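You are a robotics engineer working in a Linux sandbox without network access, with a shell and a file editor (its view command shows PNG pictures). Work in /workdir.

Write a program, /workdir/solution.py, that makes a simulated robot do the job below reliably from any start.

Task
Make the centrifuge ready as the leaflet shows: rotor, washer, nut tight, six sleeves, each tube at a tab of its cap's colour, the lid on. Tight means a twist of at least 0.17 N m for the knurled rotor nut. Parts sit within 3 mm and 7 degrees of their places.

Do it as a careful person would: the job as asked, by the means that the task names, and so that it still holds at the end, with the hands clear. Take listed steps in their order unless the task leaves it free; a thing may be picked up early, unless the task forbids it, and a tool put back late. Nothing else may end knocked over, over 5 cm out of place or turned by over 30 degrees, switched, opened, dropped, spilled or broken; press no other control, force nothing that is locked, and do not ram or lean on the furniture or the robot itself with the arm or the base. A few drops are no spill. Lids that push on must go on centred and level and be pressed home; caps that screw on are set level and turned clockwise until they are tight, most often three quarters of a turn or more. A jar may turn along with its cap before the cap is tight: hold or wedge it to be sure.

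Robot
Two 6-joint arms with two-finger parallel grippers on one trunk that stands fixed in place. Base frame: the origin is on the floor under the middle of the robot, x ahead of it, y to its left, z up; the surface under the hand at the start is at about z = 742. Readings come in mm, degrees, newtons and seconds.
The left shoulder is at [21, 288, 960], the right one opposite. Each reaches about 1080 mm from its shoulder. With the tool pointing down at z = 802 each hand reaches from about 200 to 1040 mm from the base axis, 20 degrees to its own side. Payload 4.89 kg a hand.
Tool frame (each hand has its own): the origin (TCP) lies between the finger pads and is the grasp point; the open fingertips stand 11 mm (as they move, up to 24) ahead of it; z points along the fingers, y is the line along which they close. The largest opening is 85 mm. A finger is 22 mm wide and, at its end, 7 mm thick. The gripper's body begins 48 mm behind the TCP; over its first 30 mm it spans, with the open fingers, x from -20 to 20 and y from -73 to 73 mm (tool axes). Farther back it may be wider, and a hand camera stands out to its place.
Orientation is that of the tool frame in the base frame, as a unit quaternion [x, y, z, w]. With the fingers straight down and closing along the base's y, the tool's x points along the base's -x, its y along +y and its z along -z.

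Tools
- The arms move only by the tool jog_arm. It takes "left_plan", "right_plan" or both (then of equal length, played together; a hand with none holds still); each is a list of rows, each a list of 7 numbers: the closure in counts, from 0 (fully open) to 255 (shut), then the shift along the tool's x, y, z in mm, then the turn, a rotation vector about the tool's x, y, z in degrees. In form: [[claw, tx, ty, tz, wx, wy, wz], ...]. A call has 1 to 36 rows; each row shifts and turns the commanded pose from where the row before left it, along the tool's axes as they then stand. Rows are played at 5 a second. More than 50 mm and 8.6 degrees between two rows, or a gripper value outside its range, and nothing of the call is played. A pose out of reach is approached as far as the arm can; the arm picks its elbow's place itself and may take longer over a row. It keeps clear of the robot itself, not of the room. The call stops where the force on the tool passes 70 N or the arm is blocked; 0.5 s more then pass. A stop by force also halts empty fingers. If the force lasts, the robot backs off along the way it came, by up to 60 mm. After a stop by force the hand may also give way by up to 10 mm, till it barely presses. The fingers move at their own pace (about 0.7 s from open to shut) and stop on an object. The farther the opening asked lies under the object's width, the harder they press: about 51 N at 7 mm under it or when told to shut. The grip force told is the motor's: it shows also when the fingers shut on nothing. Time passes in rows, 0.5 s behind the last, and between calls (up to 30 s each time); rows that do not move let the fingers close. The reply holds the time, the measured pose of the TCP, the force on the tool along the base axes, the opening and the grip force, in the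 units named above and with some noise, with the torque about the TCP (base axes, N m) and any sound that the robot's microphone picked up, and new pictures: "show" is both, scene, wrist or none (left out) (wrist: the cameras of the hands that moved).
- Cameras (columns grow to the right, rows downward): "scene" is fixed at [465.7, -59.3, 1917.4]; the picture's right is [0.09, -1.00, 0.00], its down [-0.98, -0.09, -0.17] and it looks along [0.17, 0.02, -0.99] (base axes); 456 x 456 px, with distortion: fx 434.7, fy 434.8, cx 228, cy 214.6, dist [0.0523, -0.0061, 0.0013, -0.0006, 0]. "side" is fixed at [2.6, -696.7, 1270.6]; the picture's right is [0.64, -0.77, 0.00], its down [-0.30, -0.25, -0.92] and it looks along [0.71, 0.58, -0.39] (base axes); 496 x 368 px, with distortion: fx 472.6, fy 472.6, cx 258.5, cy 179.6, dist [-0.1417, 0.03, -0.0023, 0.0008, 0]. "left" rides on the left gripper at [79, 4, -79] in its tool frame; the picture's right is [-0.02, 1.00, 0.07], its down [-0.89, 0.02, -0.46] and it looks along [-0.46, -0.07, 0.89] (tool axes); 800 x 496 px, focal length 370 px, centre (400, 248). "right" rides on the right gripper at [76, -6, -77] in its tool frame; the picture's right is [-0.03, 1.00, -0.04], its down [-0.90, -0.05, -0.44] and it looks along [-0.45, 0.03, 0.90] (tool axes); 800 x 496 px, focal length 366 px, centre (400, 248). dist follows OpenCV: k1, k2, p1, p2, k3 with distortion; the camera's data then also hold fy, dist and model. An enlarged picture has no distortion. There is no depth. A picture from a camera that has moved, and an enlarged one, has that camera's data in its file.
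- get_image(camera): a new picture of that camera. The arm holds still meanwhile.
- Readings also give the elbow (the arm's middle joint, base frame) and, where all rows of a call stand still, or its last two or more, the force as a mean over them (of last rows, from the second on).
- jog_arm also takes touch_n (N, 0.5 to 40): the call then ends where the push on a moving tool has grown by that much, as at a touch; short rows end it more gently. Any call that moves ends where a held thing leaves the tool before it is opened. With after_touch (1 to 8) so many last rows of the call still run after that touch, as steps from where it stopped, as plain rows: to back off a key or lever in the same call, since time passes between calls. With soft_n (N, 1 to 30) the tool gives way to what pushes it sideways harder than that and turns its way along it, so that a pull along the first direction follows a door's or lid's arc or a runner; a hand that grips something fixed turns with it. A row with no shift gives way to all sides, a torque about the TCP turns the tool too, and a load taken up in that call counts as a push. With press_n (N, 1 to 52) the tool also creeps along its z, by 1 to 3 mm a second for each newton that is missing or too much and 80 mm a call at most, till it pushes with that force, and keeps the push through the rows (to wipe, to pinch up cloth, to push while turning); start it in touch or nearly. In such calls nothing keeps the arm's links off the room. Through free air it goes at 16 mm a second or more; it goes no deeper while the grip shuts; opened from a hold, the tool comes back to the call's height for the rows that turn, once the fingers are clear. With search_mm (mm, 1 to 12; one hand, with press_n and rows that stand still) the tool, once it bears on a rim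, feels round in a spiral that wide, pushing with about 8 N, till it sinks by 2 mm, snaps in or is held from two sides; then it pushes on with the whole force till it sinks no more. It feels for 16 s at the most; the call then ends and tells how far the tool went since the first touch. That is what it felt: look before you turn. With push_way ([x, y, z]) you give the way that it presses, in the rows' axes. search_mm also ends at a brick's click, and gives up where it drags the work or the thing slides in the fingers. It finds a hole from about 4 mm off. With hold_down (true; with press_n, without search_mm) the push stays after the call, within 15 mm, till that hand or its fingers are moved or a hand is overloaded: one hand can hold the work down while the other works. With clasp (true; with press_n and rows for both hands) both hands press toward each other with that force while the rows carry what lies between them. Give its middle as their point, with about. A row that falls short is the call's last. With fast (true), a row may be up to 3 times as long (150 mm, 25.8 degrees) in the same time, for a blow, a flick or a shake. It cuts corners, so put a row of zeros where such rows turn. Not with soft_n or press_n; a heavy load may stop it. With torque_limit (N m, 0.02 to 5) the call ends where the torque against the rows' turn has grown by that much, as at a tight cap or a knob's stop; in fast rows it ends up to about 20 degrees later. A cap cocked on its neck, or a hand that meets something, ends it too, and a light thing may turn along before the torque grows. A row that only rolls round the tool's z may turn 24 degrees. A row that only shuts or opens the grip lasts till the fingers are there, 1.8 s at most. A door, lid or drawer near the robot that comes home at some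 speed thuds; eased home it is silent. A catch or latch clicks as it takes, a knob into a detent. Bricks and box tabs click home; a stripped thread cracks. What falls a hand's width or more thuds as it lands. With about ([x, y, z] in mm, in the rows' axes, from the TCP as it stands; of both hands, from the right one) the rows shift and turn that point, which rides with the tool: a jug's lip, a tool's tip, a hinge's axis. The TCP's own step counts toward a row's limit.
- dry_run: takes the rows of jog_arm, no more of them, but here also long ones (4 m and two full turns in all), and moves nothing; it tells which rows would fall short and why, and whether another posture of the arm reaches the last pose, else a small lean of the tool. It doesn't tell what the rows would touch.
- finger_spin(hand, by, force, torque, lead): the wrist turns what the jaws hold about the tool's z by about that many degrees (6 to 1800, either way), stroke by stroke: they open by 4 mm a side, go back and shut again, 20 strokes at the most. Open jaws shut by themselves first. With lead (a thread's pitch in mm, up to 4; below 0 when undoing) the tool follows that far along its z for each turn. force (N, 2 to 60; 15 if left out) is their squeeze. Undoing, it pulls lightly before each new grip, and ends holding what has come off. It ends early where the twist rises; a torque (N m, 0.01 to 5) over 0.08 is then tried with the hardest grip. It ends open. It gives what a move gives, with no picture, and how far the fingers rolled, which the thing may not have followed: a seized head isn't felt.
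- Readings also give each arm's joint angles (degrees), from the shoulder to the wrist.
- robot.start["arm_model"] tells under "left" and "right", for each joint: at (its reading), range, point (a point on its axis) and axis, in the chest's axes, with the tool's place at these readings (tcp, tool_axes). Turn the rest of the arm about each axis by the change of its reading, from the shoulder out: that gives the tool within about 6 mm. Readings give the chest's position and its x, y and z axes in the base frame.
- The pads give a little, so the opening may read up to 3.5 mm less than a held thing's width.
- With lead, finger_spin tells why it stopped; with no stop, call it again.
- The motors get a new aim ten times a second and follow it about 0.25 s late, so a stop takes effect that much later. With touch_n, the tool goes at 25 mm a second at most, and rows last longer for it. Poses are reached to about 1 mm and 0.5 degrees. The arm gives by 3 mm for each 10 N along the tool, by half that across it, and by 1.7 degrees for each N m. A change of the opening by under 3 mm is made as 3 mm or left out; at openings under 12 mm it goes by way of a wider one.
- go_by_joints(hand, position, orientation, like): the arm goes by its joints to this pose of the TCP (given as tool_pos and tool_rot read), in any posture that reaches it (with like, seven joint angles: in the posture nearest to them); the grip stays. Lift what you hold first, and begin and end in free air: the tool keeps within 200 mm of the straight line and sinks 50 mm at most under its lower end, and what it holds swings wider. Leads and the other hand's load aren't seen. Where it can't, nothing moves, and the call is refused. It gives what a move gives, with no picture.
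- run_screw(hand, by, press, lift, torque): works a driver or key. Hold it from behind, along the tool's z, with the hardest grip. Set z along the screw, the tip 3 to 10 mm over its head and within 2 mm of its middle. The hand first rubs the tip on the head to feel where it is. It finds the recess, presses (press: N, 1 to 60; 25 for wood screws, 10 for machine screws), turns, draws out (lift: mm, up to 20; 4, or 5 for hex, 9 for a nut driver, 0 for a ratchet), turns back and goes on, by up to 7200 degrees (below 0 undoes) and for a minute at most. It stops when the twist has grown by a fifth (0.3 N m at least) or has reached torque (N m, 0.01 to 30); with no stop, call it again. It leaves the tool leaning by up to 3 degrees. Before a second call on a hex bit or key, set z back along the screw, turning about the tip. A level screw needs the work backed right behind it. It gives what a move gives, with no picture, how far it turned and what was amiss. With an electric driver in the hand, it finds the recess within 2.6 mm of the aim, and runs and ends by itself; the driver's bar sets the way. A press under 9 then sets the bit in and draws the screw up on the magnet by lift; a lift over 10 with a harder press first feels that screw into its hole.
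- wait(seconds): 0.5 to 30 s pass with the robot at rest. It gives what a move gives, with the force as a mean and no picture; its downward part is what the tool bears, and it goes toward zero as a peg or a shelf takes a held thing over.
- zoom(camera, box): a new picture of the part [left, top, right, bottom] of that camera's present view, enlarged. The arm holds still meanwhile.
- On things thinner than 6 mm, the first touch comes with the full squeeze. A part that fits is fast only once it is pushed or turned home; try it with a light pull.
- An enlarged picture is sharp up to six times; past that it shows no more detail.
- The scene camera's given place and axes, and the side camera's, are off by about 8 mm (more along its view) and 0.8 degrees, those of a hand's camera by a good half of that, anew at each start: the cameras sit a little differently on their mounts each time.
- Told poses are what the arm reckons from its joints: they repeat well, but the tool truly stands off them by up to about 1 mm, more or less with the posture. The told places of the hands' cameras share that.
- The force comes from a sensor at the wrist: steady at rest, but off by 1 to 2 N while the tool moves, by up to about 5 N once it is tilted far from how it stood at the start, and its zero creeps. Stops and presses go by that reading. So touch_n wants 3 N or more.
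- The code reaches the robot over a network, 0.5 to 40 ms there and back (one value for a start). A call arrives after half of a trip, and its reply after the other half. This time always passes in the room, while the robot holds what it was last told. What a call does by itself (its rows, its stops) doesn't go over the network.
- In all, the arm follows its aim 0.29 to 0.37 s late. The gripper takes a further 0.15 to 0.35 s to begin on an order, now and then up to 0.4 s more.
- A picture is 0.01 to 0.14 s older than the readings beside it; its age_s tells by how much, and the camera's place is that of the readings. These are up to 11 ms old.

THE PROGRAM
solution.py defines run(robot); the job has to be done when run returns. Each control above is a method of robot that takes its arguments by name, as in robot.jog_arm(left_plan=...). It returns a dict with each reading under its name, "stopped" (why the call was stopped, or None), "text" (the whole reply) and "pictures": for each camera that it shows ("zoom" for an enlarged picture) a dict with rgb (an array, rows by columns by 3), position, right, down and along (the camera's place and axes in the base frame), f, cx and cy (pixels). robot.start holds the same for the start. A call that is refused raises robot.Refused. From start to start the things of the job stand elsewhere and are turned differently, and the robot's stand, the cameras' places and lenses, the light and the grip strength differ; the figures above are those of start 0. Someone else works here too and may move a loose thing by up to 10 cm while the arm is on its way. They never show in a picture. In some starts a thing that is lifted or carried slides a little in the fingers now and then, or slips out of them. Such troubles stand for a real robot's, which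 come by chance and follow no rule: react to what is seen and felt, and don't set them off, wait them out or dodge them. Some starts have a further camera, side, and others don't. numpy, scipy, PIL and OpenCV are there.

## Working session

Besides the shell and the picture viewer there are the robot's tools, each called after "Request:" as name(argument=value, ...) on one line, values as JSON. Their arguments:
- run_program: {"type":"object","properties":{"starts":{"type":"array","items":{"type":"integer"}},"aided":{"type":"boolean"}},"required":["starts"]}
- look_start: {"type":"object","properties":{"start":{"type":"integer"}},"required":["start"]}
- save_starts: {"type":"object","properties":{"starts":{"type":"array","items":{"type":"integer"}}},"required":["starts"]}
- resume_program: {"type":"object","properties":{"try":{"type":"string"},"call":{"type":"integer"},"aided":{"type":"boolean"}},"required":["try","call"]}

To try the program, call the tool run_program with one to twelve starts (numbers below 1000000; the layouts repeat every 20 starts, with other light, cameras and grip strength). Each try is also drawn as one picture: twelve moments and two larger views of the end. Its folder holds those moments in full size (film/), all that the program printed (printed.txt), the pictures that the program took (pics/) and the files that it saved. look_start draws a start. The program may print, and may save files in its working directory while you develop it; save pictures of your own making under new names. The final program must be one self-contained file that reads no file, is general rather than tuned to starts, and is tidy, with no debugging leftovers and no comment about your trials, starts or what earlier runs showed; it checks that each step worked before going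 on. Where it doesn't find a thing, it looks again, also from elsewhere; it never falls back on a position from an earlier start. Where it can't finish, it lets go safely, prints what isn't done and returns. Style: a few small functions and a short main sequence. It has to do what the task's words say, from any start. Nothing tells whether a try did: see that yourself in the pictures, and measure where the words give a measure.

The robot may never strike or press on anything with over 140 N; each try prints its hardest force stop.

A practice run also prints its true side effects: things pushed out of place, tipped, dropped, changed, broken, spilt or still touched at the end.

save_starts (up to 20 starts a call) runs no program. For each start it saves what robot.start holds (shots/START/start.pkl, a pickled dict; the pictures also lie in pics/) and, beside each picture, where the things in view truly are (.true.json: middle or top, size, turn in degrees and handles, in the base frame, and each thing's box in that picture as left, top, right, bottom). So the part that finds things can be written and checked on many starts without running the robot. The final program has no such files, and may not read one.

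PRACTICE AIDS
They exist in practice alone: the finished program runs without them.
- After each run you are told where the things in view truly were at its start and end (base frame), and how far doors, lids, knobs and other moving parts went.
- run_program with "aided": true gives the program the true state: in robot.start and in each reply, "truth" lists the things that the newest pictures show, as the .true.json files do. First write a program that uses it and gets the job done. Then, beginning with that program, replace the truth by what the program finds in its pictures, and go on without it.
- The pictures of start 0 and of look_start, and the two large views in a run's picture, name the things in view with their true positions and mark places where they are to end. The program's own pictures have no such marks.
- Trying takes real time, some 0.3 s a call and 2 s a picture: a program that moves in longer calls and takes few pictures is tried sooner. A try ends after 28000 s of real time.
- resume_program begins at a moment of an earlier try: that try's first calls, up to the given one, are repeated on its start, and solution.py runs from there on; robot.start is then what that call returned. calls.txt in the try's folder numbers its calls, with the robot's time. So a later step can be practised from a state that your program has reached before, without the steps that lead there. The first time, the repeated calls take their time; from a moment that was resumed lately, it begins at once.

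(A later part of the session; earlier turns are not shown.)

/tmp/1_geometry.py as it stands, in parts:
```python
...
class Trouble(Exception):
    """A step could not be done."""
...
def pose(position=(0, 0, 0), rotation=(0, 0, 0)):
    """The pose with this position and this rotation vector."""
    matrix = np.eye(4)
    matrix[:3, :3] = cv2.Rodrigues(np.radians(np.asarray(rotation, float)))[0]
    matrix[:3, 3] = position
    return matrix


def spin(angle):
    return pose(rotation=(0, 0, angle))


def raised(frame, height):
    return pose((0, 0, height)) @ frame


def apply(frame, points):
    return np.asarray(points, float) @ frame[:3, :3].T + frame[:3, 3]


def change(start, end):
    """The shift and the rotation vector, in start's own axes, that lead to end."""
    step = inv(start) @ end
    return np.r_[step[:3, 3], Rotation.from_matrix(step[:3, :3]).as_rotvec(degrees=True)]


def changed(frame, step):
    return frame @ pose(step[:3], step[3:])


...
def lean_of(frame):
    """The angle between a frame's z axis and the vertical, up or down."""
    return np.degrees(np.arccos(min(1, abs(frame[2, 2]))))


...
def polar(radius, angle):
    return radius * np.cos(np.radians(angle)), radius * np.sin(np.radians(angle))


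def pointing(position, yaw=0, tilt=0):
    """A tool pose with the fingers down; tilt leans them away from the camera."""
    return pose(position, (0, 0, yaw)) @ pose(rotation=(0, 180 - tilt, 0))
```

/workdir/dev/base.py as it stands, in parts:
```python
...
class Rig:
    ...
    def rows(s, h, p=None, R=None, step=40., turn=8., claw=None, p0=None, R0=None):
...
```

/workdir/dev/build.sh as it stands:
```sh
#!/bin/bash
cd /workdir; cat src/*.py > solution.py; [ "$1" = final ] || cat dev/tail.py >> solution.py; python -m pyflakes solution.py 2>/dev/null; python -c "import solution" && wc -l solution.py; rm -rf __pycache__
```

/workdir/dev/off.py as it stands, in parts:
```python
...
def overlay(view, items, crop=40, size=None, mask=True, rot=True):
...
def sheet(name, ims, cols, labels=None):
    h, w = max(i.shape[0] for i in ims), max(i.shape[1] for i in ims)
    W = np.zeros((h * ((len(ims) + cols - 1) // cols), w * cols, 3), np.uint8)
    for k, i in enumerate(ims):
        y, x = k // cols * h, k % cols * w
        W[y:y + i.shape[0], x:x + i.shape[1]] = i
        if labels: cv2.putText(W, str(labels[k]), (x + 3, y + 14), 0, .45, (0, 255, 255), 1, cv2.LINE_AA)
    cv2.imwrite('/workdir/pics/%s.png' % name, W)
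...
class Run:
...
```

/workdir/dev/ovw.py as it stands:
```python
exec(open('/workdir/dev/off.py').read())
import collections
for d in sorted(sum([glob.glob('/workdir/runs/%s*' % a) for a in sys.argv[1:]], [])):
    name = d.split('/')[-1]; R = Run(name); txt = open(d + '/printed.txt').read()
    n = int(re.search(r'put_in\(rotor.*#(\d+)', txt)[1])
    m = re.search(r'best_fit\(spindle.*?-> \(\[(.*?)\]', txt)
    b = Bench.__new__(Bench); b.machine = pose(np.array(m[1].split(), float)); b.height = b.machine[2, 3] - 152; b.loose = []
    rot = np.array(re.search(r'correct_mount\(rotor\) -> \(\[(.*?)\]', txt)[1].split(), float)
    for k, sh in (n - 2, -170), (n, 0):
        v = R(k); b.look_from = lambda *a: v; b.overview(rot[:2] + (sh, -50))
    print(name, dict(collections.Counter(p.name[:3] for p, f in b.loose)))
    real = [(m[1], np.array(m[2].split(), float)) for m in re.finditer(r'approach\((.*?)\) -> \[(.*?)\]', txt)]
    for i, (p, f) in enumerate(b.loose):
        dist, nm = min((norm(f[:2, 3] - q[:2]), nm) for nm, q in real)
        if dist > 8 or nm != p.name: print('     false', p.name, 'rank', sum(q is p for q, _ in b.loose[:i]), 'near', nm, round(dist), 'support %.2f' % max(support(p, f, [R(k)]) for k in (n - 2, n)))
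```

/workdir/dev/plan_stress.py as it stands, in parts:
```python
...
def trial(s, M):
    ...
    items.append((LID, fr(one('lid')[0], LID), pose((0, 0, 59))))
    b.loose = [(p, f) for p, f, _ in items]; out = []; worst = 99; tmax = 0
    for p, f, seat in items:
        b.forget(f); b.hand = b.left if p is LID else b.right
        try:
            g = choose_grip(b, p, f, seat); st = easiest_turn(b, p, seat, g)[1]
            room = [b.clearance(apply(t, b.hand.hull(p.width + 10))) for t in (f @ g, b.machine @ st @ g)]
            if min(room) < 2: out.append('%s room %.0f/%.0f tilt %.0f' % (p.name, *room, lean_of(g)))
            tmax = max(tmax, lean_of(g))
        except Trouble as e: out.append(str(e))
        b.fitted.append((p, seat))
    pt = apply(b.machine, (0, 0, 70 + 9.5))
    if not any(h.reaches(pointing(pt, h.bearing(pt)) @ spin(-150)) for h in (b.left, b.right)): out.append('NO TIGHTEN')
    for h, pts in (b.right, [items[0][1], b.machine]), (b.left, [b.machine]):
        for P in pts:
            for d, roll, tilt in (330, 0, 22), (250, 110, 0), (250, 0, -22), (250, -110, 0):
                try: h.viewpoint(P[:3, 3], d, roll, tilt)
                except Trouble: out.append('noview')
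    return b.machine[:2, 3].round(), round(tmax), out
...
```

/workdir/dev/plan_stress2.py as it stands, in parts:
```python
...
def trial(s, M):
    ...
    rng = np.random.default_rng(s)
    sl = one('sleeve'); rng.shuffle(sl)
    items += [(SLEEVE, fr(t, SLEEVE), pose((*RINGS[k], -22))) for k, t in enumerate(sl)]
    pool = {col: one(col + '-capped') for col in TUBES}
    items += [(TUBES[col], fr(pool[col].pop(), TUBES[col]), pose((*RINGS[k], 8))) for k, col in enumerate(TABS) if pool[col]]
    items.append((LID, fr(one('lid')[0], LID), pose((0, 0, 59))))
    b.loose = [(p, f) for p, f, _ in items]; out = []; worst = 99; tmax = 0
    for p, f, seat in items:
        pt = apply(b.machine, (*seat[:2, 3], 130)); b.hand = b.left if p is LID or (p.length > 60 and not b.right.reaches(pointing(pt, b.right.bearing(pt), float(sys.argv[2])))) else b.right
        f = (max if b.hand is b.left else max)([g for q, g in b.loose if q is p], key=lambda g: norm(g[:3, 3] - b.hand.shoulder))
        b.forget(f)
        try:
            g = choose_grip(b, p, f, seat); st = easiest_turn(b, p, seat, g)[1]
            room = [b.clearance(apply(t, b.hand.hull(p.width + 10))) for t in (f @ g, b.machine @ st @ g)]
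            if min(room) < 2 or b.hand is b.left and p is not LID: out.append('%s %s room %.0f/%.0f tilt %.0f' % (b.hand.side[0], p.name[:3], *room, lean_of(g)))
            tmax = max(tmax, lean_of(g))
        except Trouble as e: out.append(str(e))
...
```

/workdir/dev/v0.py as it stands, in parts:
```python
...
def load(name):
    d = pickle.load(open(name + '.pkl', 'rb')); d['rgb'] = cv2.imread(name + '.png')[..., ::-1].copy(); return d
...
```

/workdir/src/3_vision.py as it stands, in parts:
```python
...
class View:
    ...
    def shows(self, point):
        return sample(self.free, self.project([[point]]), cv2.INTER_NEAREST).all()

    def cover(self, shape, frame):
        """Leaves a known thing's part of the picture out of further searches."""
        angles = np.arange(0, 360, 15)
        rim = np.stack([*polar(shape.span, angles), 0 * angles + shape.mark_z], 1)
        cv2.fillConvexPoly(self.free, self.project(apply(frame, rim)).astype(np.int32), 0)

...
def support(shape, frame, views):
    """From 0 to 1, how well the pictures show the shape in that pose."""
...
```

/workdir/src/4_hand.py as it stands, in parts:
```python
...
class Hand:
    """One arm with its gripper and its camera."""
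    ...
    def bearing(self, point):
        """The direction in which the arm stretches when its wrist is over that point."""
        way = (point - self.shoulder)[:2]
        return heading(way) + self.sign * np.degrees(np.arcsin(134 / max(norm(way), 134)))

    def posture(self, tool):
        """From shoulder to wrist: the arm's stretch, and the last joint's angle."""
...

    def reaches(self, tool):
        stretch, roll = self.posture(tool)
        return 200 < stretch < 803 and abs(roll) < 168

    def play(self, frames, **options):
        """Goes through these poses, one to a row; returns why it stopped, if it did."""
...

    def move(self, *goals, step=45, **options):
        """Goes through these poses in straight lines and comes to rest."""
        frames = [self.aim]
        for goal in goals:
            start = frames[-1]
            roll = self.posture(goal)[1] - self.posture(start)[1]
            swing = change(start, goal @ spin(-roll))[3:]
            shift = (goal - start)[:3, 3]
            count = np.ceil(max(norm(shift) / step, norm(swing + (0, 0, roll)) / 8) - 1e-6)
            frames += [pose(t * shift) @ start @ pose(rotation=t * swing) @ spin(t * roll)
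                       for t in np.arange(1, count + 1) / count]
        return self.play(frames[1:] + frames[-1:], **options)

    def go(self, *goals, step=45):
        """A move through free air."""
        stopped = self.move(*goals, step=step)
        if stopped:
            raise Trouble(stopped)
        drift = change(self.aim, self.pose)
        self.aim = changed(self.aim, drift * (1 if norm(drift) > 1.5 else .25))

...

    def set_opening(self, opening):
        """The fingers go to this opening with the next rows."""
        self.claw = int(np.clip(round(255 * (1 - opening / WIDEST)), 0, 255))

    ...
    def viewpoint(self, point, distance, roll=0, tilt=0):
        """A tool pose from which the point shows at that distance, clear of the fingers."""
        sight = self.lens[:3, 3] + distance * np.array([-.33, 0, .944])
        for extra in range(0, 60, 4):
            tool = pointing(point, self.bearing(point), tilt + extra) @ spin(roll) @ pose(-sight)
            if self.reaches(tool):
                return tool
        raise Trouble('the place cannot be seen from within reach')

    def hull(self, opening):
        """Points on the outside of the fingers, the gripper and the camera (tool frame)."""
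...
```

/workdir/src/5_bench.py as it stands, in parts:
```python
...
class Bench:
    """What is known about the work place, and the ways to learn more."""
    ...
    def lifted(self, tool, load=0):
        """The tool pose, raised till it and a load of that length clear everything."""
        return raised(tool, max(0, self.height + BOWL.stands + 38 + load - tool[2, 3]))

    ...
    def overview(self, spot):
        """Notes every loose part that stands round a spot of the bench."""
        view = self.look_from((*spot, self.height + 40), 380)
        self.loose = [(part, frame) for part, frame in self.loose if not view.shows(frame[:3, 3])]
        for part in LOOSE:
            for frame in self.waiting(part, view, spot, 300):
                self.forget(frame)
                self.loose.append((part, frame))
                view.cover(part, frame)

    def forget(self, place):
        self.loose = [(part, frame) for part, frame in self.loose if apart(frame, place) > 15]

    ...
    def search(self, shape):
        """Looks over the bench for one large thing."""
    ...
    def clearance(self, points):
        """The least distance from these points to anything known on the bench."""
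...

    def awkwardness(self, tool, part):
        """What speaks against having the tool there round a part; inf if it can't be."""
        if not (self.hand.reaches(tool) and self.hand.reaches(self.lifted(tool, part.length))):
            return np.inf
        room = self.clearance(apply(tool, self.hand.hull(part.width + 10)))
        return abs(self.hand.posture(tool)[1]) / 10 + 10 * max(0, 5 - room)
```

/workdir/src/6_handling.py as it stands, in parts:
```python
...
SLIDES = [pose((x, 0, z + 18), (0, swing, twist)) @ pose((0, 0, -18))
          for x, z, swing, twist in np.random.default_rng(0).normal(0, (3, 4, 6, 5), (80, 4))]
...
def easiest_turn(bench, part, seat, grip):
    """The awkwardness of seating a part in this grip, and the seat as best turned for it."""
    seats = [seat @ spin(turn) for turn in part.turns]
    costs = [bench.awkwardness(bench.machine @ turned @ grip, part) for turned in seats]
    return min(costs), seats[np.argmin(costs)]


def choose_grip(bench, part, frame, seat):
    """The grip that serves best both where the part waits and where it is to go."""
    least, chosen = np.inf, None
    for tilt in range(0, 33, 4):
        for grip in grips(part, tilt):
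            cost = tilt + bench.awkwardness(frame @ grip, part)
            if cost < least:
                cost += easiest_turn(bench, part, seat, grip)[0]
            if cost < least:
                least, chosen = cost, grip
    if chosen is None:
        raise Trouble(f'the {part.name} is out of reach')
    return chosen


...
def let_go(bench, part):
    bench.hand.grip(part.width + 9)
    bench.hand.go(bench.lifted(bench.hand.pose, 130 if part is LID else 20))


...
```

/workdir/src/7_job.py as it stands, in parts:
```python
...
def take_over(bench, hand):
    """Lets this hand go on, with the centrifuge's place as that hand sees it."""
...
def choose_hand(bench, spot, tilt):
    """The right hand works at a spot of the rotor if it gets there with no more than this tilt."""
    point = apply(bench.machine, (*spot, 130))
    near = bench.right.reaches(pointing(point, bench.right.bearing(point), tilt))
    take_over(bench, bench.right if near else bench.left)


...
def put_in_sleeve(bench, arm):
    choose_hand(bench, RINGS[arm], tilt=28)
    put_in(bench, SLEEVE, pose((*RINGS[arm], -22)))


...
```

```bash
cd /workdir && f=runs/020_start43/printed.txt; n=$(grep -n "does not go in" $f | head -1 | cut -d: -f1); m=$(head -$n $f | grep -n '^put_in' | tail -1 | cut -d: -f1); sed -n "$((m)),$((m+52))p" $f | sed -E 's/ T\[[^]]*\]//; s/j7 .*stopped in (row [0-9]+).*/STOP \1/; s/ +/ /g' | cut -c1-150; echo ...; sed -n "$((n-3)),$((n+12))p" $f | sed -E 's/ T\[[^]]*\]//; s/j7 .*stopped in (row [0-9]+).*/STOP \1/; s/ +/ /g' | cut -c1-170
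```

```text
put_in(sleeve, [-50. 0. -22.] l[0. 0.] y0.0) ... #194 322s
 choose_grip(sleeve, [ 699.2 -263. 818.7] l[0.1 0. ] y0.0) -> [-1. -1. 13.3] l[5.6 5.6] y-135.0
 #195 325s r 11 [ 698.3 -264.4 937.8] l[-5.8 -5.6] y45.1 F[0.2, 0.0, -0.9] gap 33.8 j7 -45.0 
 sightings(sleeve, v196) -> ([ 700. -262.1 819.3] l[-0. 0.3] y0.0)
 #197 327s r 3 [ 698.4 -264.1 877. ] l[-5.8 -5.5] y45.1 F[0.1, -0.5, 0.0] gap 33.8 j7 -44.9 
 best_fit(sleeve, (v196, v198)) -> ([ 700. -262.2 819.7] l[0.1 0.4] y0.0, 0.78)
 approach(sleeve) -> [ 700. -262.2 819.7] l[0.1 0.4] y0.0
 choose_grip(sleeve, [ 700. -262.2 819.7] l[0.1 0.4] y0.0) -> [-1. -1. 13.3] l[5.6 5.6] y-135.0
 #199 328s r 3 [ 699.4 -262.9 847.3] l[-5.2 -5. ] y45.1 F[0.5, 0.3, -0.5] gap 33.8 j7 -44.7 
 #200 330s r 5 {'touch_n': 8} [ 699.6 -262.8 833.1] l[-5.2 -5. ] y45.1 F[0.3, -0.2, 0.4] gap 33.8 j7 -44.7 
 #201 331s r 1 [ 699.5 -262.8 833.3] l[-5.2 -5. ] y45.1 F[0.0, -0.1, 0.4] gap 25.2 j7 -44.7 
 #202 333s r 6 [ 699. -262.9 882.8] l[-5.2 -5. ] y45.1 F[0.4, -0.3, -1.3] gap 25.2 j7 -44.7 
 TRUTH #202 tube sleeve [ 699. -263. 835.] tilt 0 yaw 74.0 inhand [ 6.11 0.06 47.41]
 pick(sleeve) -> [ 1. 0.1 13.6] l[-7.6 0.1] y-134.7
 #203 337s r 17 [ 792.1 45.9 1004.5] l[ 4.9 -4.9] y134.1 F[-0.1, 0.0, -0.5] gap 25.2 j7 -112.4 ['right hand out of reach, approached as far as the arm
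 TRUTH #203 tube sleeve [792. 45. 957.] tilt 1 yaw 163.0 inhand [ 6.31 0.64 47.08]
 best_fit(centrifuge, (v204)) -> ([795.5 133. 898.6] l[0. 0.] y99.5, 0.76)
 best_fit(sleeve, (v204, v205)) -> ([791.2 46.7 990.8] l[-0.2 0.7] y89.0, 0.80)
 best_fit(sleeve, (v205)) -> ([790.9 47. 990.4] l[0. 0.6] y88.6, 0.80)
 line_up(sleeve) -> [ 0.5 0.1 13.8] l[-7.6 -0.3] y-134.6
 #206 339s r 6 [ 792.2 47.6 1006. ] l[ 4.5 -5. ] y134.6 F[-0.4, 0.0, -0.8] gap 25.2 j7 -112.8 ['right hand out of reach, approached as far as the arm 
 TRUTH #206 tube sleeve [792. 47. 959.] tilt 1 yaw 164.0 inhand [ 5.78 0.81 46.64]
 #207 343s r 32 {'touch_n': 5} [798.7 65.9 944.4] l[ 5.2 -5.1] y140.1 F[0.1, 1.0, 0.9] gap 25.2 STOP row 19
 TRUTH #207 tube sleeve [788. 182. 845.] tilt 1 yaw -18.0
 TRUTH #207 tube sleeve [799. 66. 897.] tilt 0 yaw 169.0 inhand [ 6.16 0.17 47. ]
 lower(sleeve) -> False
 #208 344s r 4 [ 791.2 51.4 1005.2] l[ 4.4 -5.4] y136.4 F[-0.5, -0.3, -0.6] gap 25.2 j7 -114.4 ['right hand out of reach, approached as far as the arm
 TRUTH #208 tube sleeve [792. 51. 958.] tilt 1 yaw 165.0 inhand [ 6.53 0.51 46.75]
 best_fit(centrifuge, (v209)) -> ([795.7 133. 898.7] l[0. 0.] y99.8, 0.75)
 best_fit(sleeve, (v209, v210)) -> ([790.2 52.3 990.9] l[-0.9 0.1] y91.2, 0.81)
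 best_fit(sleeve, (v210)) -> ([790. 52.5 990.5] l[-0.9 0.3] y91.9, 0.83)
 line_up(sleeve) -> [ 0.4 0.3 14.3] l[-7.6 -0.5] y-134.6
 #211 346s r 6 [ 791.2 52.4 1004.2] l[ 4.5 -5.4] y136.9 F[0.6, 0.1, -0.6] gap 25.2 j7 -114.8 ['right hand out of reach, approached as far as the arm c
 #212 350s r 32 {'touch_n': 5} [799. 69.4 944.8] l[ 5.1 -4.9] y141.3 F[-0.6, -0.3, 0.6] gap 25.2 STOP row 19
 TRUTH #212 tube sleeve [799. 69. 897.] tilt 0 yaw 170.0 inhand [ 6.11 0.88 47.4 ]
 lower(sleeve) -> False
 #213 352s r 4 [ 789.9 55.2 1004.2] l[ 4. -5.2] y138.1 F[-0.8, 0.3, -0.7] gap 25.2 j7 -115.8 ['right hand out of reach, approached as far as the arm c
 TRUTH #213 tube sleeve [791. 55. 957.] tilt 1 yaw 167.0 inhand [ 6.27 0.4 46.79]
 best_fit(centrifuge, (v214)) -> ([795.7 133.2 899.2] l[0. 0.] y99.7, 0.76)
 best_fit(sleeve, (v214, v215)) -> ([789.4 56.5 990.1] l[-1.3 0.1] y92.9, 0.81)
 best_fit(sleeve, (v215)) -> ([789.3 56.5 990. ] l[-1.3 0.1] y83.0, 0.82)
 line_up(sleeve) -> [ 0.4 -0.3 14.1] l[-7.5 -0.4] y-134.6
 #216 354s r 6 [ 790.3 56.2 1004.2] l[ 4. -5.2] y138.7 F[-0.6, 0.2, -0.6] gap 25.2 j7 -116.3 ['right hand out of reach, approached as far as the arm c
 #217 358s r 31 {'touch_n': 5} [797.8 71.4 944.6] l[ 5.1 -5. ] y143.0 F[-0.6, -0.3, 0.8] gap 25.2 STOP row 18
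 TRUTH #217 tube sleeve [798. 72. 897.] tilt 0 yaw 172.0 inhand [ 5.66 0.14 47.27]
 lower(sleeve) -> False
 #218 359s r 4 [ 788.6 59.3 1004.6] l[ 4.1 -5.3] y139.8 F[-0.3, -0.2, -0.9] gap 25.2 j7 -117.1 ['right hand out of reach, approached as far as the arm
 TRUTH #218 tube sleeve [790. 60. 957.] tilt 1 yaw 169.0 inhand [ 6.09 -0.31 47.23]
 best_fit(centrifuge, (v219)) -> ([795.5 132.9 899. ] l[0. 0.] y99.9, 0.75)
 best_fit(sleeve, (v219, v220)) -> ([787.7 60.4 990.4] l[-1.4 -0. ] y94.5, 0.75)
 best_fit(sleeve, (v220)) -> ([787.2 60.8 989.7] l[-0.8 -0.5] y95.8, 0.78)
 line_up(sleeve) -> [ 0.3 0.1 14.3] l[-7.6 -0.4] y-134.6
 #221 361s r 5 [ 788.4 60.2 1005.1] l[ 4.1 -5.4] y139.8 F[-0.4, -0.1, -0.4] gap 25.2 j7 -117.0 ['right hand out of reach, approached as far as the arm
...
 TRUTH #236 tube sleeve [787. 66. 957.] tilt 2 yaw 171.0 inhand [ 5.71 0.17 47.28]
 #237 388s r 31 {'touch_n': 5} [796.9 73.4 944.7] l[ 4.8 -5.2] y144.1 F[-0.4, 0.0, 0.8] gap 24.8 STOP row 18
 lower(sleeve) -> False
TROUBLE the sleeve does not go in
 #238 392s r 19 [ 678.3 -266.7 888.5] l[-6.8 -4.9] y43.1 F[-0.1, -0.1, -0.3] gap 24.8 j7 -42.9 
 TRUTH #238 tube sleeve [ 680. -267. 841.] tilt 1 yaw 73.0 inhand [ 5.86 -0.5 47.17]
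 #239 395s r 17 {'touch_n': 5} [ 689.4 -264.8 859. ] l[-6. -4.6] y44.3 F[-0.2, -0.2, 1.2] gap 24.8 STOP row 11
 TRUTH #239 tube sleeve [ 690. -265. 812.] tilt 0 yaw 74.0 inhand [ 5.88 0.22 46.64]
 lower(sleeve) -> False
 #240 396s r 1 [ 689.4 -264.9 858.9] l[-6. -4.6] y44.3 F[-0.2, -0.5, 0.6] gap 34.6 j7 -43.8 
 TRUTH #240 tube sleeve [ 693. -265. 811.] tilt 5 yaw 76.0 inhand [ 3.8 -1.78 47.85]
 #241 397s r 4 [ 679.1 -267.2 957. ] l[-6.3 -4.5] y43.7 F[0.1, -0.4, -0.6] gap 34.6 j7 -43.5 
 TRUTH #241 tube sleeve [ 830. -271. 763.] tilt 87 yaw 89.0
 #242 400s r 11 [ 776.2 124.8 1020.2] l[-10.3 -5.6] y28.5 F[-0.1, -0.6, -0.3] gap 34.6 j7 0.2 
 best_fit(centrifuge, (v243)) -> ([796.1 132.4 898.9] l[0. 0.] y99.7, 0.73)
take_over() ... #243 400s
```

```bash
cd /workdir && f=runs/020_start43/printed.txt; grep -E "#(203|206|208|211) .*reach" $f | cut -c100-400; grep -h "out of reach" runs/01[4-9]*/printed.txt | wc -l;  grep "out of reach" runs/01[4-9]*/printed.txt | sed -E 's/ F\[.*gap/ gap/; s/printed.txt: +//; s/hand out of reach, approached as far as the arm can//' | cut -c1-240 | head -30
```

```text
01] gap 25.2 j7 -112.4 ['right hand out of reach, approached as far as the arm can: row 15 (row 15: joint 3 at its end (1 is at the shoulder); short by 11.0 mm and 3.0 degrees)']
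.04] gap 25.2 j7 -112.8 ['right hand out of reach, approached as far as the arm can: row 2 (row 2: joint 3 at its end (1 is at the shoulder); short by 18.0 mm and 5.0 degrees)']
.03] gap 25.2 j7 -114.4 ['right hand out of reach, approached as far as the arm can: row 3 (row 3: joint 3 at its end (1 is at the shoulder); short by 17.0 mm and 4.0 degrees)']
 gap 25.2 j7 -114.8 ['right hand out of reach, approached as far as the arm can: row 2 (row 2: joint 3 at its end (1 is at the shoulder); short by 16.0 mm and 4.0 degrees)']
2
runs/014_start33/#320 525s l 4  [ 729.  -109.6 1058.1] l[0.  0.1] y-30.1 gap 42.8 j7 -0.8 ['left : row 3 (row 3: joint 3 at its end (1 is at the shoulder); short by 22.0 mm and 0.0 degrees)']
runs/014_start40/#317 525s l 4  [ 771.1  -43.8 1069.5] l[-0.3 -0.2] y-17.9 gap 42.9 j7 6.2 ['left : row 3 (row 3: joint 3 at its end (1 is at the shoulder); short by 20.0 mm and 0.0 degrees)']
```

```bash
cd /workdir && cat > /tmp/r.py <<'EOF'
exec(open('/workdir/dev/off.py').read())
class R: pass
r = R(); r.start = pickle.load(open('/workdir/shots/3/start.pkl', 'rb'))
hands = {'l': Hand(r, 'left'), 'r': Hand(r, 'right')}
m = r.start['arm_model']['right']
for k in m: print(k, np.round(m[k], 2).tolist())
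def parse(l):
    m = re.match(r'    #(\d+) \d+s (.) (\d+) (\{.*?\})? ?\[(.*?)\] l\[(.*?)\] y(\S+)', l)
    if not m: return None
    p = np.array(m[5].split(), float); ln = np.radians(np.array(m[6].split(), float)); z = np.r_[ln, np.sqrt(1 - ln @ ln)]
    x = np.r_[polar(1, float(m[7])), 0]; x[2] = -(x @ z) / z[2]; x /= norm(x)
    T = np.eye(4); T[:3] = np.c_[x, np.cross(z, x), z, p]
    return hands[m[2]], T @ pose(rotation=(0, 180, 0)), m[1]
ok = []
for f in sorted(glob.glob('runs/01[4-9]*/printed.txt') + glob.glob('runs/020*/printed.txt')):
    for l in open(f):
        a = parse(l)
        if a:
            st = a[0].posture(a[1])[0]
            if 'out of reach' in l: print(f[5:16], a[2], a[0].side, round(st, 1), re.search(r'joint \d', l)[0], end='; ')
            else: ok.append((round(float(st), 1), f[5:16], a[2]))
print(); print(sorted(ok)[-12:]); print(sorted(ok)[:3])
EOF
python /tmp/r.py
```

```text
at [7.53, 9.19, 0.0, 91.41, 100.62, 90.16, 7.46]
range [[-170.0, 170.0], [-95.0, 112.0], [0.0, 0.0], [2.0, 164.0], [-66.0, 273.0], [-170.0, 170.0], [-175.0, 175.0]]
point [[60.0, -420.0, 0.0], [41.9, -283.2, 0.0], [41.9, -283.2, 0.0], [126.4, -404.2, 419.5], [508.4, -353.7, 347.4], [491.7, -227.8, 347.4], [590.9, -214.9, 247.5]]
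axis [[0.0, 0.0, 1.0], [-0.13, 0.99, 0.0], [0.0, 0.0, 0.0], [-0.13, 0.99, 0.0], [0.13, -0.99, 0.0], [-0.99, -0.13, -0.0], [0.0, -0.0, -1.0]]Traceback (most recent call last):
  File "/tmp/r.py", line 6, in <module>
    for k in m: print(k, np.round(m[k], 2).tolist())
                         ~~~~~~~~^^^^^^^^^
    return _wrapfunc(a, 'round', decimals=decimals, out=out)
    return _wrapit(obj, method, *args, **kwds)
    result = getattr(arr, method)(*args, **kwds)
numpy._core._exceptions._UFuncOutputCastingError: Cannot cast ufunc 'multiply' output from dtype('float64') to dtype('bool') with casting rule 'same_kind'
```

```bash
cd /workdir && sed -i 's/^for k in m: print.*/print({k: m[k] for k in m if k not in ("at","range","point","axis")}, r.start["chest position"], r.start["right_tool_pos"])/' /tmp/r.py && python /tmp/r.py
```

```text
{'slides': [False, False, False, False, False, False, False], 'tcp': [591.1, -215.3, 105.4], 'tool_axes': [[-1.0, -0.0012, -0.0008], [-0.0012, 1.0, -0.0027], [0.0008, -0.0027, -1.0]]} [-0.0, -0.0, 960.0] [591.0, -215.3, 1065.5]
014_start33 320 left 816.6 joint 3; 014_start40 317 left 817.0 joint 3; 020_start43 203 right 817.4 joint 3; 020_start43 206 right 817.0 joint 3; 020_start43 208 right 816.3 joint 3; 020_start43 211 right 816.9 joint 3; 020_start43 213 right 815.7 joint 3; 020_start43 216 right 816.5 joint 3; 020_start43 218 right 816.9 joint 3; 020_start43 221 right 817.1 joint 3; 020_start43 223 right 816.3 joint 3; 020_start43 226 right 817.0 joint 3; 020_start43 228 right 816.3 joint 3; 020_start43 231 right 816.8 joint 3; 020_start43 233 right 817.1 joint 3; 020_start43 236 right 817.0 joint 3; 
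[(809.4, '017_start43', '132'), (811.1, '014_start38', '68'), (813.8, '015_start20', '357'), (814.1, '019_start60', '353'), (814.2, '020_start43', '207'), (814.5, '020_start43', '232'), (814.7, '020_start43', '237'), (815.1, '019_start53', '408'), (815.5, '020_start43', '222'), (816.1, '020_start43', '217'), (816.4, '020_start43', '212'), (816.8, '020_start43', '227')]
[(215.5, '019_start57', '274'), (215.9, '019_start57', '273'), (217.1, '014_start37', '258')]
```

```bash
cd /workdir
python - <<'EOF'
import re, glob, numpy as np
for f in sorted(glob.glob('runs/019*/printed.txt')):
    t=open(f).read()
    print(f[9:16], ' '.join('%s%d' % (m[1][0], round(np.degrees(np.arcsin(np.radians(np.hypot(*map(float,m[2].split()))))))) for m in re.finditer(r'  pick\((?:\w+ )?(\w+)\) -> \[.*?\] l\[(.*?)\]', t)))
EOF
```

```text
start49 r0 w0 n0 s0 s0 s0 s0 s0 s0 t0 t0 t0 t0 t0 t0 l0
start50 r0 w0 n0 s8 s0 s0 s0 s4 s12 t8 t0 t0 t0 t8 t12 l0
start51 r0 w24 n0 s0 s0 s0 s0 s0 s0 t0 t0 t0 t0 t0 t0 l0
start52 r0 w0 n0 s0 s0 s0 s0 s0 s0 t0 t0 t0 t0 t0 t0 l0
start53 r0 w0 n0 s0 s0 s0 s0 s0 s0 t0 t0 t4 t0 t0 t0 l0 l0
start54 r0 w0 n0 s0 s0 s0 s0 s0 s0 t0 t0 t0 t0 t0 t0 l1
start55 r0 w4 n0 s0 s0 s0 s0 s0 s0 t0 t0 t0 t0 t0 t0 l0
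start56 r0 w0 n0 s0 s1 s0 s0 s0 s0 t0 t0 t0 t0 t0 t0 l0
start57 r0 w0 n0 s0 s0 s0 s0 s0 s0 t0 t0 t0 t0 t0 t0 l0
start58 r8 w4 n4 s16 s12 s0 s0 s8 s32 t20 t12 t0 t0 t12 t20 l0
start59 r0 w0 n0 s0 s0 s0 s0 s0 s0 t0 t0 t0 t0 t0 t0 l0
start60 r0 w0 n0 s0 s4 s0 s0 s0 s0 t0 t0 t0 t0 t0 t0 l0
```

```bash
cd /workdir && cat > dev/ovw2.py <<'EOF'
exec(open('/workdir/dev/off.py').read())
import collections
_s = sightings; rows = []
def sightings(shape, view, centre, half, count=1):
    out = _s(shape, view, centre, half, count)
    for f in out:
        dist, nm = min((norm(f[:2, 3] - q[:2]), nm) for nm, q in real)
        rows.append((shape.name.split()[-1], dist < 8 and nm == shape.name, round(float(support(shape, f, [view])), 2), name[-2:], int(k == n), f, view, shape))
    return out
for d in sorted(sum([glob.glob('/workdir/runs/%s*' % a) for a in sys.argv[1:]], [])):
    name = d.split('/')[-1]; R = Run(name); txt = open(d + '/printed.txt').read()
    real = [(m[1], np.array(m[2].split(), float)) for m in re.finditer(r'approach\((.*?)\) -> \[(.*?)\]', txt)]
    n = int(re.search(r'put_in\(rotor.*#(\d+)', txt)[1])
    m = re.search(r'best_fit\(spindle.*?-> \(\[(.*?)\]', txt)
    b = Bench.__new__(Bench); b.machine = pose(np.array(m[1].split(), float)); b.height = b.machine[2, 3] - 152; b.loose = []
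    rot = np.array(re.search(r'correct_mount\(rotor\) -> \(\[(.*?)\]', txt)[1].split(), float)
    for k, sh in (n - 2, -170), (n, 0):
        v = R(k); b.look_from = lambda *a: v; b.overview(rot[:2] + (sh, -50))
for nm in 'rotor', 'washer', 'nut', 'sleeve', 'tube', 'lid':
    for vw in 0, 1:
        t = sorted(r[2] for r in rows if r[0] == nm and r[1] and r[4] == vw); f = sorted(r[2] for r in rows if r[0] == nm and not r[1] and r[4] == vw)
        print(nm, 'view', vw, 'true', len(t), np.percentile(t, [0, 5, 25, 50, 100]).round(2) if t else '', 'false', f)
bad = [r for r in rows if not r[1]][::2][:24]
sheet('a', [overlay(r[6], [(r[7], r[5])], 25, (200, 160), mask=False) for r in bad if not r[6].__dict__.pop('free', None) is 0], 8, ['%s %s %.2f v%d' % (r[3], r[0], r[2], r[4]) for r in bad])
EOF
python dev/ovw2.py 019 015 2>/dev/null
```

```text
rotor view 0 true 22 [0.76 0.76 0.78 0.79 0.82] false []
rotor view 1 true 22 [0.77 0.78 0.79 0.81 0.85] false []
washer view 0 true 22 [0.58 0.63 0.64 0.66 0.75] false []
washer view 1 true 22 [0.68 0.76 0.77 0.78 0.82] false []
nut view 0 true 21 [0.79 0.79 0.81 0.82 0.84] false [0.81]
nut view 1 true 21 [0.51 0.79 0.81 0.82 0.86] false [0.44, 0.78]
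sleeve view 0 true 129 [0.43 0.49 0.55 0.59 0.71] false []
sleeve view 1 true 51 [0.49 0.6  0.68 0.74 0.82] false [0.36, 0.37, 0.4, 0.41, 0.42, 0.43, 0.43, 0.43, 0.44, 0.47, 0.47, 0.52, 0.53, 0.53, 0.54, 0.55, 0.56, 0.58]
tube view 0 true 132 [0.55 0.59 0.63 0.67 0.78] false []
tube view 1 true 10 [0.42 0.49 0.6  0.65 0.72] false [0.36, 0.36, 0.36, 0.36, 0.37, 0.38, 0.38, 0.38, 0.38, 0.4, 0.4, 0.4, 0.5]
lid view 0 true 0  false [0.56, 0.58, 0.6, 0.62, 0.65, 0.66]
lid view 1 true 0  false [0.51, 0.57, 0.59, 0.66, 0.71]
```

View /workdir/pics/a.png

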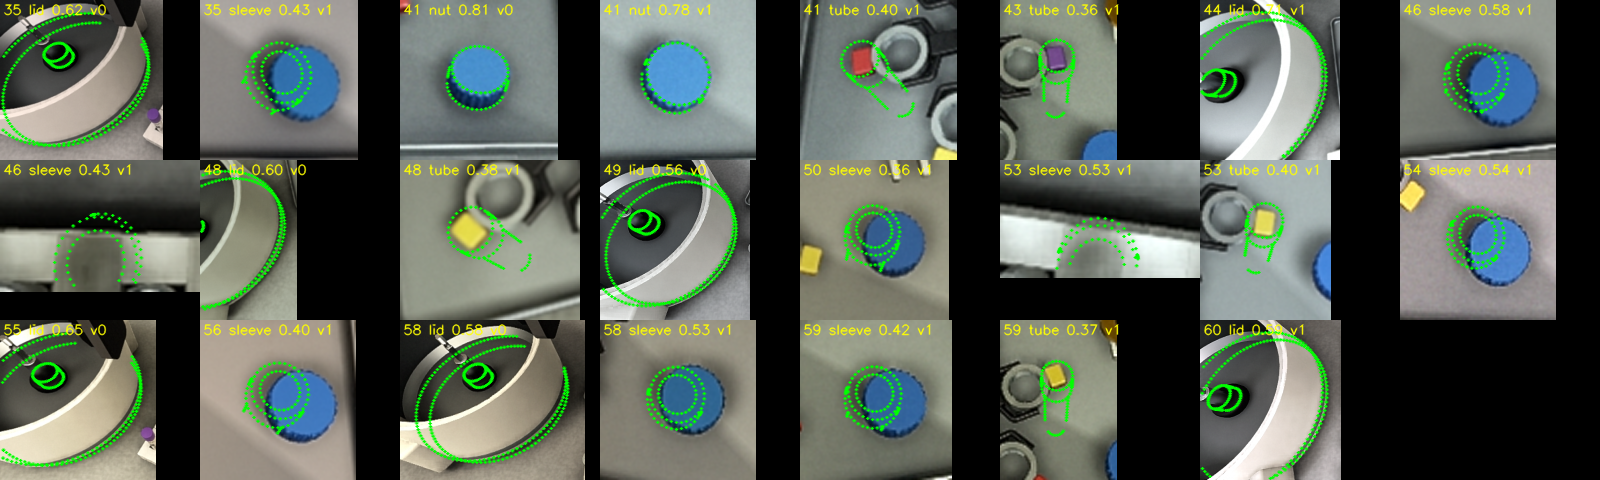

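```bash
cd /workdir && python - <<'EOF'
p='src/5_bench.py'; s=open(p).read()
s=s.replace("""                self.forget(frame)
                self.loose.append((part, frame))
                view.cover(part, frame)
""","""                if view.shows(frame[:3, 3]):
                    self.forget(frame)
                    self.loose.append((part, frame))
                    view.cover(part, frame)
""")
old=s[s.index("    def awkwardness(self"):]
new='''    def awkwardness(self, tool, part):
        """What speaks against having the tool there round a part: reach, roll and room."""
        excess = max(map(self.hand.overreach, (tool, self.lifted(tool, part.length))))
        room = self.clearance(apply(tool, self.hand.hull(part.width + 10)))
        return 200 * excess + abs(self.hand.posture(tool)[1]) / 10 + 10 * max(0, 5 - room)

'''
s=s.replace(old,new+'\n')
open(p,'w').write(s)

p='src/4_hand.py'; s=open(p).read()
s=s.replace('''    def reaches(self, tool):
        stretch, roll = self.posture(tool)
        return 200 < stretch < 803 and abs(roll) < 168
''','''    def overreach(self, tool):
        """By how much a pose passes the limits that keep the joints well off their ends."""
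        stretch, roll = self.posture(tool)
        return max(0, 200 - stretch, stretch - 803, abs(roll) - 168)
''')
s=s.replace("if self.reaches(tool):","if not self.overreach(tool):")
old=s[s.index("    def move(self"):s.index("    def set_opening(")]
new='''    def path(self, goals, step):
        """The poses, row by row, that lead straight through the goals and rest at the last."""
        frames = [self.aim]
        for goal in goals:
            start = frames[-1]
            roll = self.posture(goal)[1] - self.posture(start)[1]
            swing = change(start, goal @ spin(-roll))[3:]
            shift = (goal - start)[:3, 3]
            count = np.ceil(max(norm(shift) / step, norm(swing + (0, 0, roll)) / 8) - 1e-6)
            frames += [pose(t * shift) @ start @ pose(rotation=t * swing) @ spin(t * roll)
                       for t in np.arange(1, count + 1) / count]
        return frames[1:] + frames[-1:]

    def move(self, *goals, step=45):
        """Goes through free air, as far as the arm can; tells whether it has arrived."""
        stopped = self.play(self.path(goals, step))
        drift = change(self.aim, self.pose)
        self.aim = changed(self.aim, drift * (1 if norm(drift) > 1.5 else .25))
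        return not stopped and norm(drift) < 4

    def go(self, *goals, step=45):
        if not self.move(*goals, step=step):
            raise Trouble(f'the {self.side} hand was stopped on its way')

    def descend(self, goal, force):
        """Goes straight down toward the goal; tells whether it met that force on the way."""
        touched = self.play(self.path([goal], 4), touch_n=force)
        if touched:
            self.aim = raised(goal, self.pose[2, 3] - goal[2, 3])
        return touched

'''
s=s.replace(old,new)
open(p,'w').write(s)

p='src/6_handling.py'; s=open(p).read()
s=s.replace("least, chosen = np.inf, None","least, chosen = 1000, None")
s=s.replace("bench.hand.go(bench.lifted(bench.hand.pose, 130","bench.hand.move(bench.lifted(bench.hand.pose, 130")
open(p,'w').write(s)
p='src/7_job.py'; s=open(p).read()
s=s.replace('''    near = bench.right.reaches(pointing(point, bench.right.bearing(point), tilt))
    take_over(bench, bench.right if near else bench.left)''','''    too_far = bench.right.overreach(pointing(point, bench.right.bearing(point), tilt))
    take_over(bench, bench.left if too_far else bench.right)''')
open(p,'w').write(s)
EOF
tail -c 200 src/5_bench.py | cat -A | tail -4; dev/build.sh; python dev/ovw.py 019 015 | cut -c1-110; sed -i 's/any(h.reaches(/any(not h.overreach(/; s/not b.right.reaches(/b.right.overreach(/' dev/plan_stress*.py; time python dev/plan_stress.py "[(3,0,0,0),(18,0,0,0)]"
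```

```text
        room = self.clearance(apply(tool, self.hand.hull(part.width + 10)))$
        return 200 * excess + abs(self.hand.posture(tool)[1]) / 10 + 10 * max(0, 5 - room)$
$
$
1173 solution.py
015_start20 {'red': 2, 'yel': 2, 'pur': 2, 'rot': 1, 'was': 1, 'nut': 1, 'sle': 6}
015_start35 {'sle': 7, 'red': 2, 'yel': 2, 'pur': 2, 'rot': 1, 'was': 1, 'nut': 1}
     false sleeve rank 6 near nut 24 support 0.39
015_start41 {'sle': 6, 'red': 2, 'yel': 2, 'pur': 2, 'rot': 1, 'was': 1, 'nut': 1}
     false nut rank 0 near nut 60 support 0.80
015_start42 {'red': 1, 'yel': 2, 'pur': 2, 'rot': 1, 'was': 1, 'nut': 1, 'sle': 6}
015_start43 {'sle': 5, 'red': 2, 'yel': 2, 'pur': 2, 'rot': 1, 'was': 1, 'nut': 1}
015_start44 {'sle': 5, 'red': 2, 'yel': 2, 'pur': 2, 'rot': 1, 'was': 1, 'nut': 1}
015_start45 {'sle': 6, 'red': 2, 'yel': 2, 'pur': 2, 'rot': 1, 'was': 1, 'nut': 1}
015_start46 {'sle': 8, 'red': 2, 'yel': 2, 'pur': 2, 'rot': 1, 'was': 1, 'nut': 1}
     false sleeve rank 6 near sleeve 27 support 0.47
     false sleeve rank 7 near sleeve 25 support 0.43
015_start47 {'rot': 1, 'was': 1, 'nut': 1, 'sle': 6, 'red': 2, 'yel': 2, 'pur': 2}
015_start48 {'sle': 6, 'red': 2, 'yel': 2, 'pur': 2, 'rot': 1, 'was': 1, 'nut': 1}
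019_start49 {'sle': 6, 'red': 2, 'yel': 2, 'pur': 2, 'rot': 1, 'was': 1, 'nut': 1}
019_start50 {'sle': 6, 'red': 2, 'yel': 2, 'pur': 2, 'rot': 1, 'was': 1, 'nut': 1}
019_start51 {'sle': 6, 'red': 2, 'yel': 2, 'pur': 2, 'rot': 1, 'was': 1, 'nut': 1}
019_start52 {'sle': 6, 'red': 2, 'yel': 2, 'pur': 2, 'rot': 1, 'was': 1, 'nut': 1}
019_start53 {'sle': 6, 'red': 2, 'yel': 2, 'pur': 2, 'rot': 1, 'was': 1, 'nut': 1}
019_start54 {'sle': 6, 'red': 2, 'yel': 2, 'pur': 2, 'rot': 1, 'was': 1, 'nut': 1}
019_start55 {'sle': 6, 'red': 2, 'yel': 2, 'pur': 2, 'rot': 1, 'was': 1, 'nut': 1}
019_start56 {'sle': 6, 'red': 2, 'yel': 2, 'pur': 2, 'rot': 1, 'was': 1, 'nut': 1}
019_start57 {'sle': 6, 'red': 2, 'yel': 2, 'pur': 2, 'rot': 1, 'was': 1, 'nut': 1}
019_start58 {'sle': 6, 'red': 2, 'yel': 2, 'pur': 2, 'rot': 1, 'was': 1, 'nut': 1}
019_start59 {'sle': 7, 'red': 2, 'yel': 2, 'pur': 2, 'rot': 1, 'was': 1, 'nut': 1}
     false sleeve rank 6 near sleeve 27 support 0.37
019_start60 {'red': 2, 'yel': 2, 'pur': 2, 'rot': 1, 'was': 1, 'nut': 1, 'sle': 6}
3 (0, 0, 0) [795. 132.] 28 []
18 (0, 0, 0) [708. 200.] 20 []
real	0m21.740s
user	0m21.837s
sys	0m0.052s
```

```bash
cd /workdir && python - <<'EOF'
p='src/5_bench.py'; s=open(p).read()
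s=s.replace("        self.loose = [(part, frame) for part, frame in self.loose if not view.shows(frame[:3, 3])]\n","")
open(p,'w').write(s)
s=open('dev/plan_stress.py').read()
s=s.replace("            tmax = max(tmax, lean_of(g))","""            for _ in range(6):
                held = SLIDES[rng.integers(80)] @ inv(g) if _ > 3 else changed(inv(g), rng.normal(0, .6, 6)); g2 = inv(held)
                t2 = b.machine @ easiest_turn(b, p, seat, g2)[1] @ g2; st2 = b.hand.posture(b.lifted(t2, p.length))[0]
                if st2 > 806: out.append('%s%s %.0f' % (p.name[:3], '(slid)' if _ > 3 else '', st2))
            tmax = max(tmax, lean_of(g))""")
open('/tmp/ps.py','w').write(s)
EOF
dev/build.sh; python dev/ovw.py 015_start4[2-4] | cut -c1-110; python /tmp/ps.py "[(3,0,0,0),(18,0,0,0),(10,0,0,0),(2,0,0,0),(0,0,0,0)]"; cat dev/slides.py | head -30
```

```text
1172 solution.py
015_start42 {'red': 2, 'yel': 2, 'pur': 2, 'rot': 1, 'was': 1, 'nut': 1, 'sle': 6}
015_start43 {'sle': 5, 'red': 2, 'yel': 2, 'pur': 2, 'rot': 1, 'was': 1, 'nut': 1}
015_start44 {'sle': 6, 'red': 2, 'yel': 2, 'pur': 2, 'rot': 1, 'was': 1, 'nut': 1}
3 (0, 0, 0) [795. 132.] 28 ['rot(slid) 817', 'was(slid) 818', 'nut(slid) 823', 'sle(slid) 811', 'sle(slid) 848', 'sle(slid) 832', 'yel(slid) 826', 'pur(slid) 812', 'red(slid) 851', 'yel(slid) 825', 'yel(slid) 825', 'pur(slid) 819']
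18 (0, 0, 0) [708. 200.] 20 ['was(slid) 807', 'nut(slid) 811', 'sle(slid) 824', 'sle(slid) 835', 'sle(slid) 825', 'sle(slid) 825', 'yel(slid) 813', 'pur(slid) 872', 'pur(slid) 823']
10 (0, 0, 0) [730. 115.] 12 ['sle(slid) 809', 'sle(slid) 807', 'yel(slid) 808', 'red(slid) 831']
2 (0, 0, 0) [756.  52.] 8 ['sle 807', 'sle(slid) 809', 'sle(slid) 812', 'sle(slid) 810']
0 (0, 0, 0) [771. -44.] 0 []
import sys, re, glob, numpy as np
np.set_printoptions(precision=2, suppress=True, linewidth=200)
D={}; S={}
for d in sorted(sum([glob.glob('/workdir/runs/%s*' % a) for a in sys.argv[1:]], [])):
    p=None
    for l in open(d + '/printed.txt'):
        m=re.match(r'  (pick|line_up)\((.*)\) -> \[(.*?)\] l\[(.*?)\]',l)
        if m:
            v=np.array((m[3]+' '+m[4]).split(),float); k=m[2].split()[-1]
            if m[1]=='pick': p=v
            elif p is not None:
                D.setdefault(k,[]).append(v-p)
                if abs(v-p).max()>1.8: print(d[-11:],m[2],v-p)
                p=v
        m=re.match(r'  best_fit\((.*?), \(v\d+(, v\d+)?\)\) -> .*, (\S+)\)',l)
        if m and p is not None: S.setdefault((m[1].split()[-1],bool(m[2])),[]).append(float(m[3]))
for k,v in D.items(): print(k,len(v),np.mean(v,0),np.std(v,0))
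for k,v in S.items(): print(k,len(v),np.percentile(v,[0,2,10,50,90]))
```

```bash
cd /workdir && dev/build.sh && sed -i 's/tilt=28)/tilt=10)/' solution.py
```

```text
1172 solution.py
```

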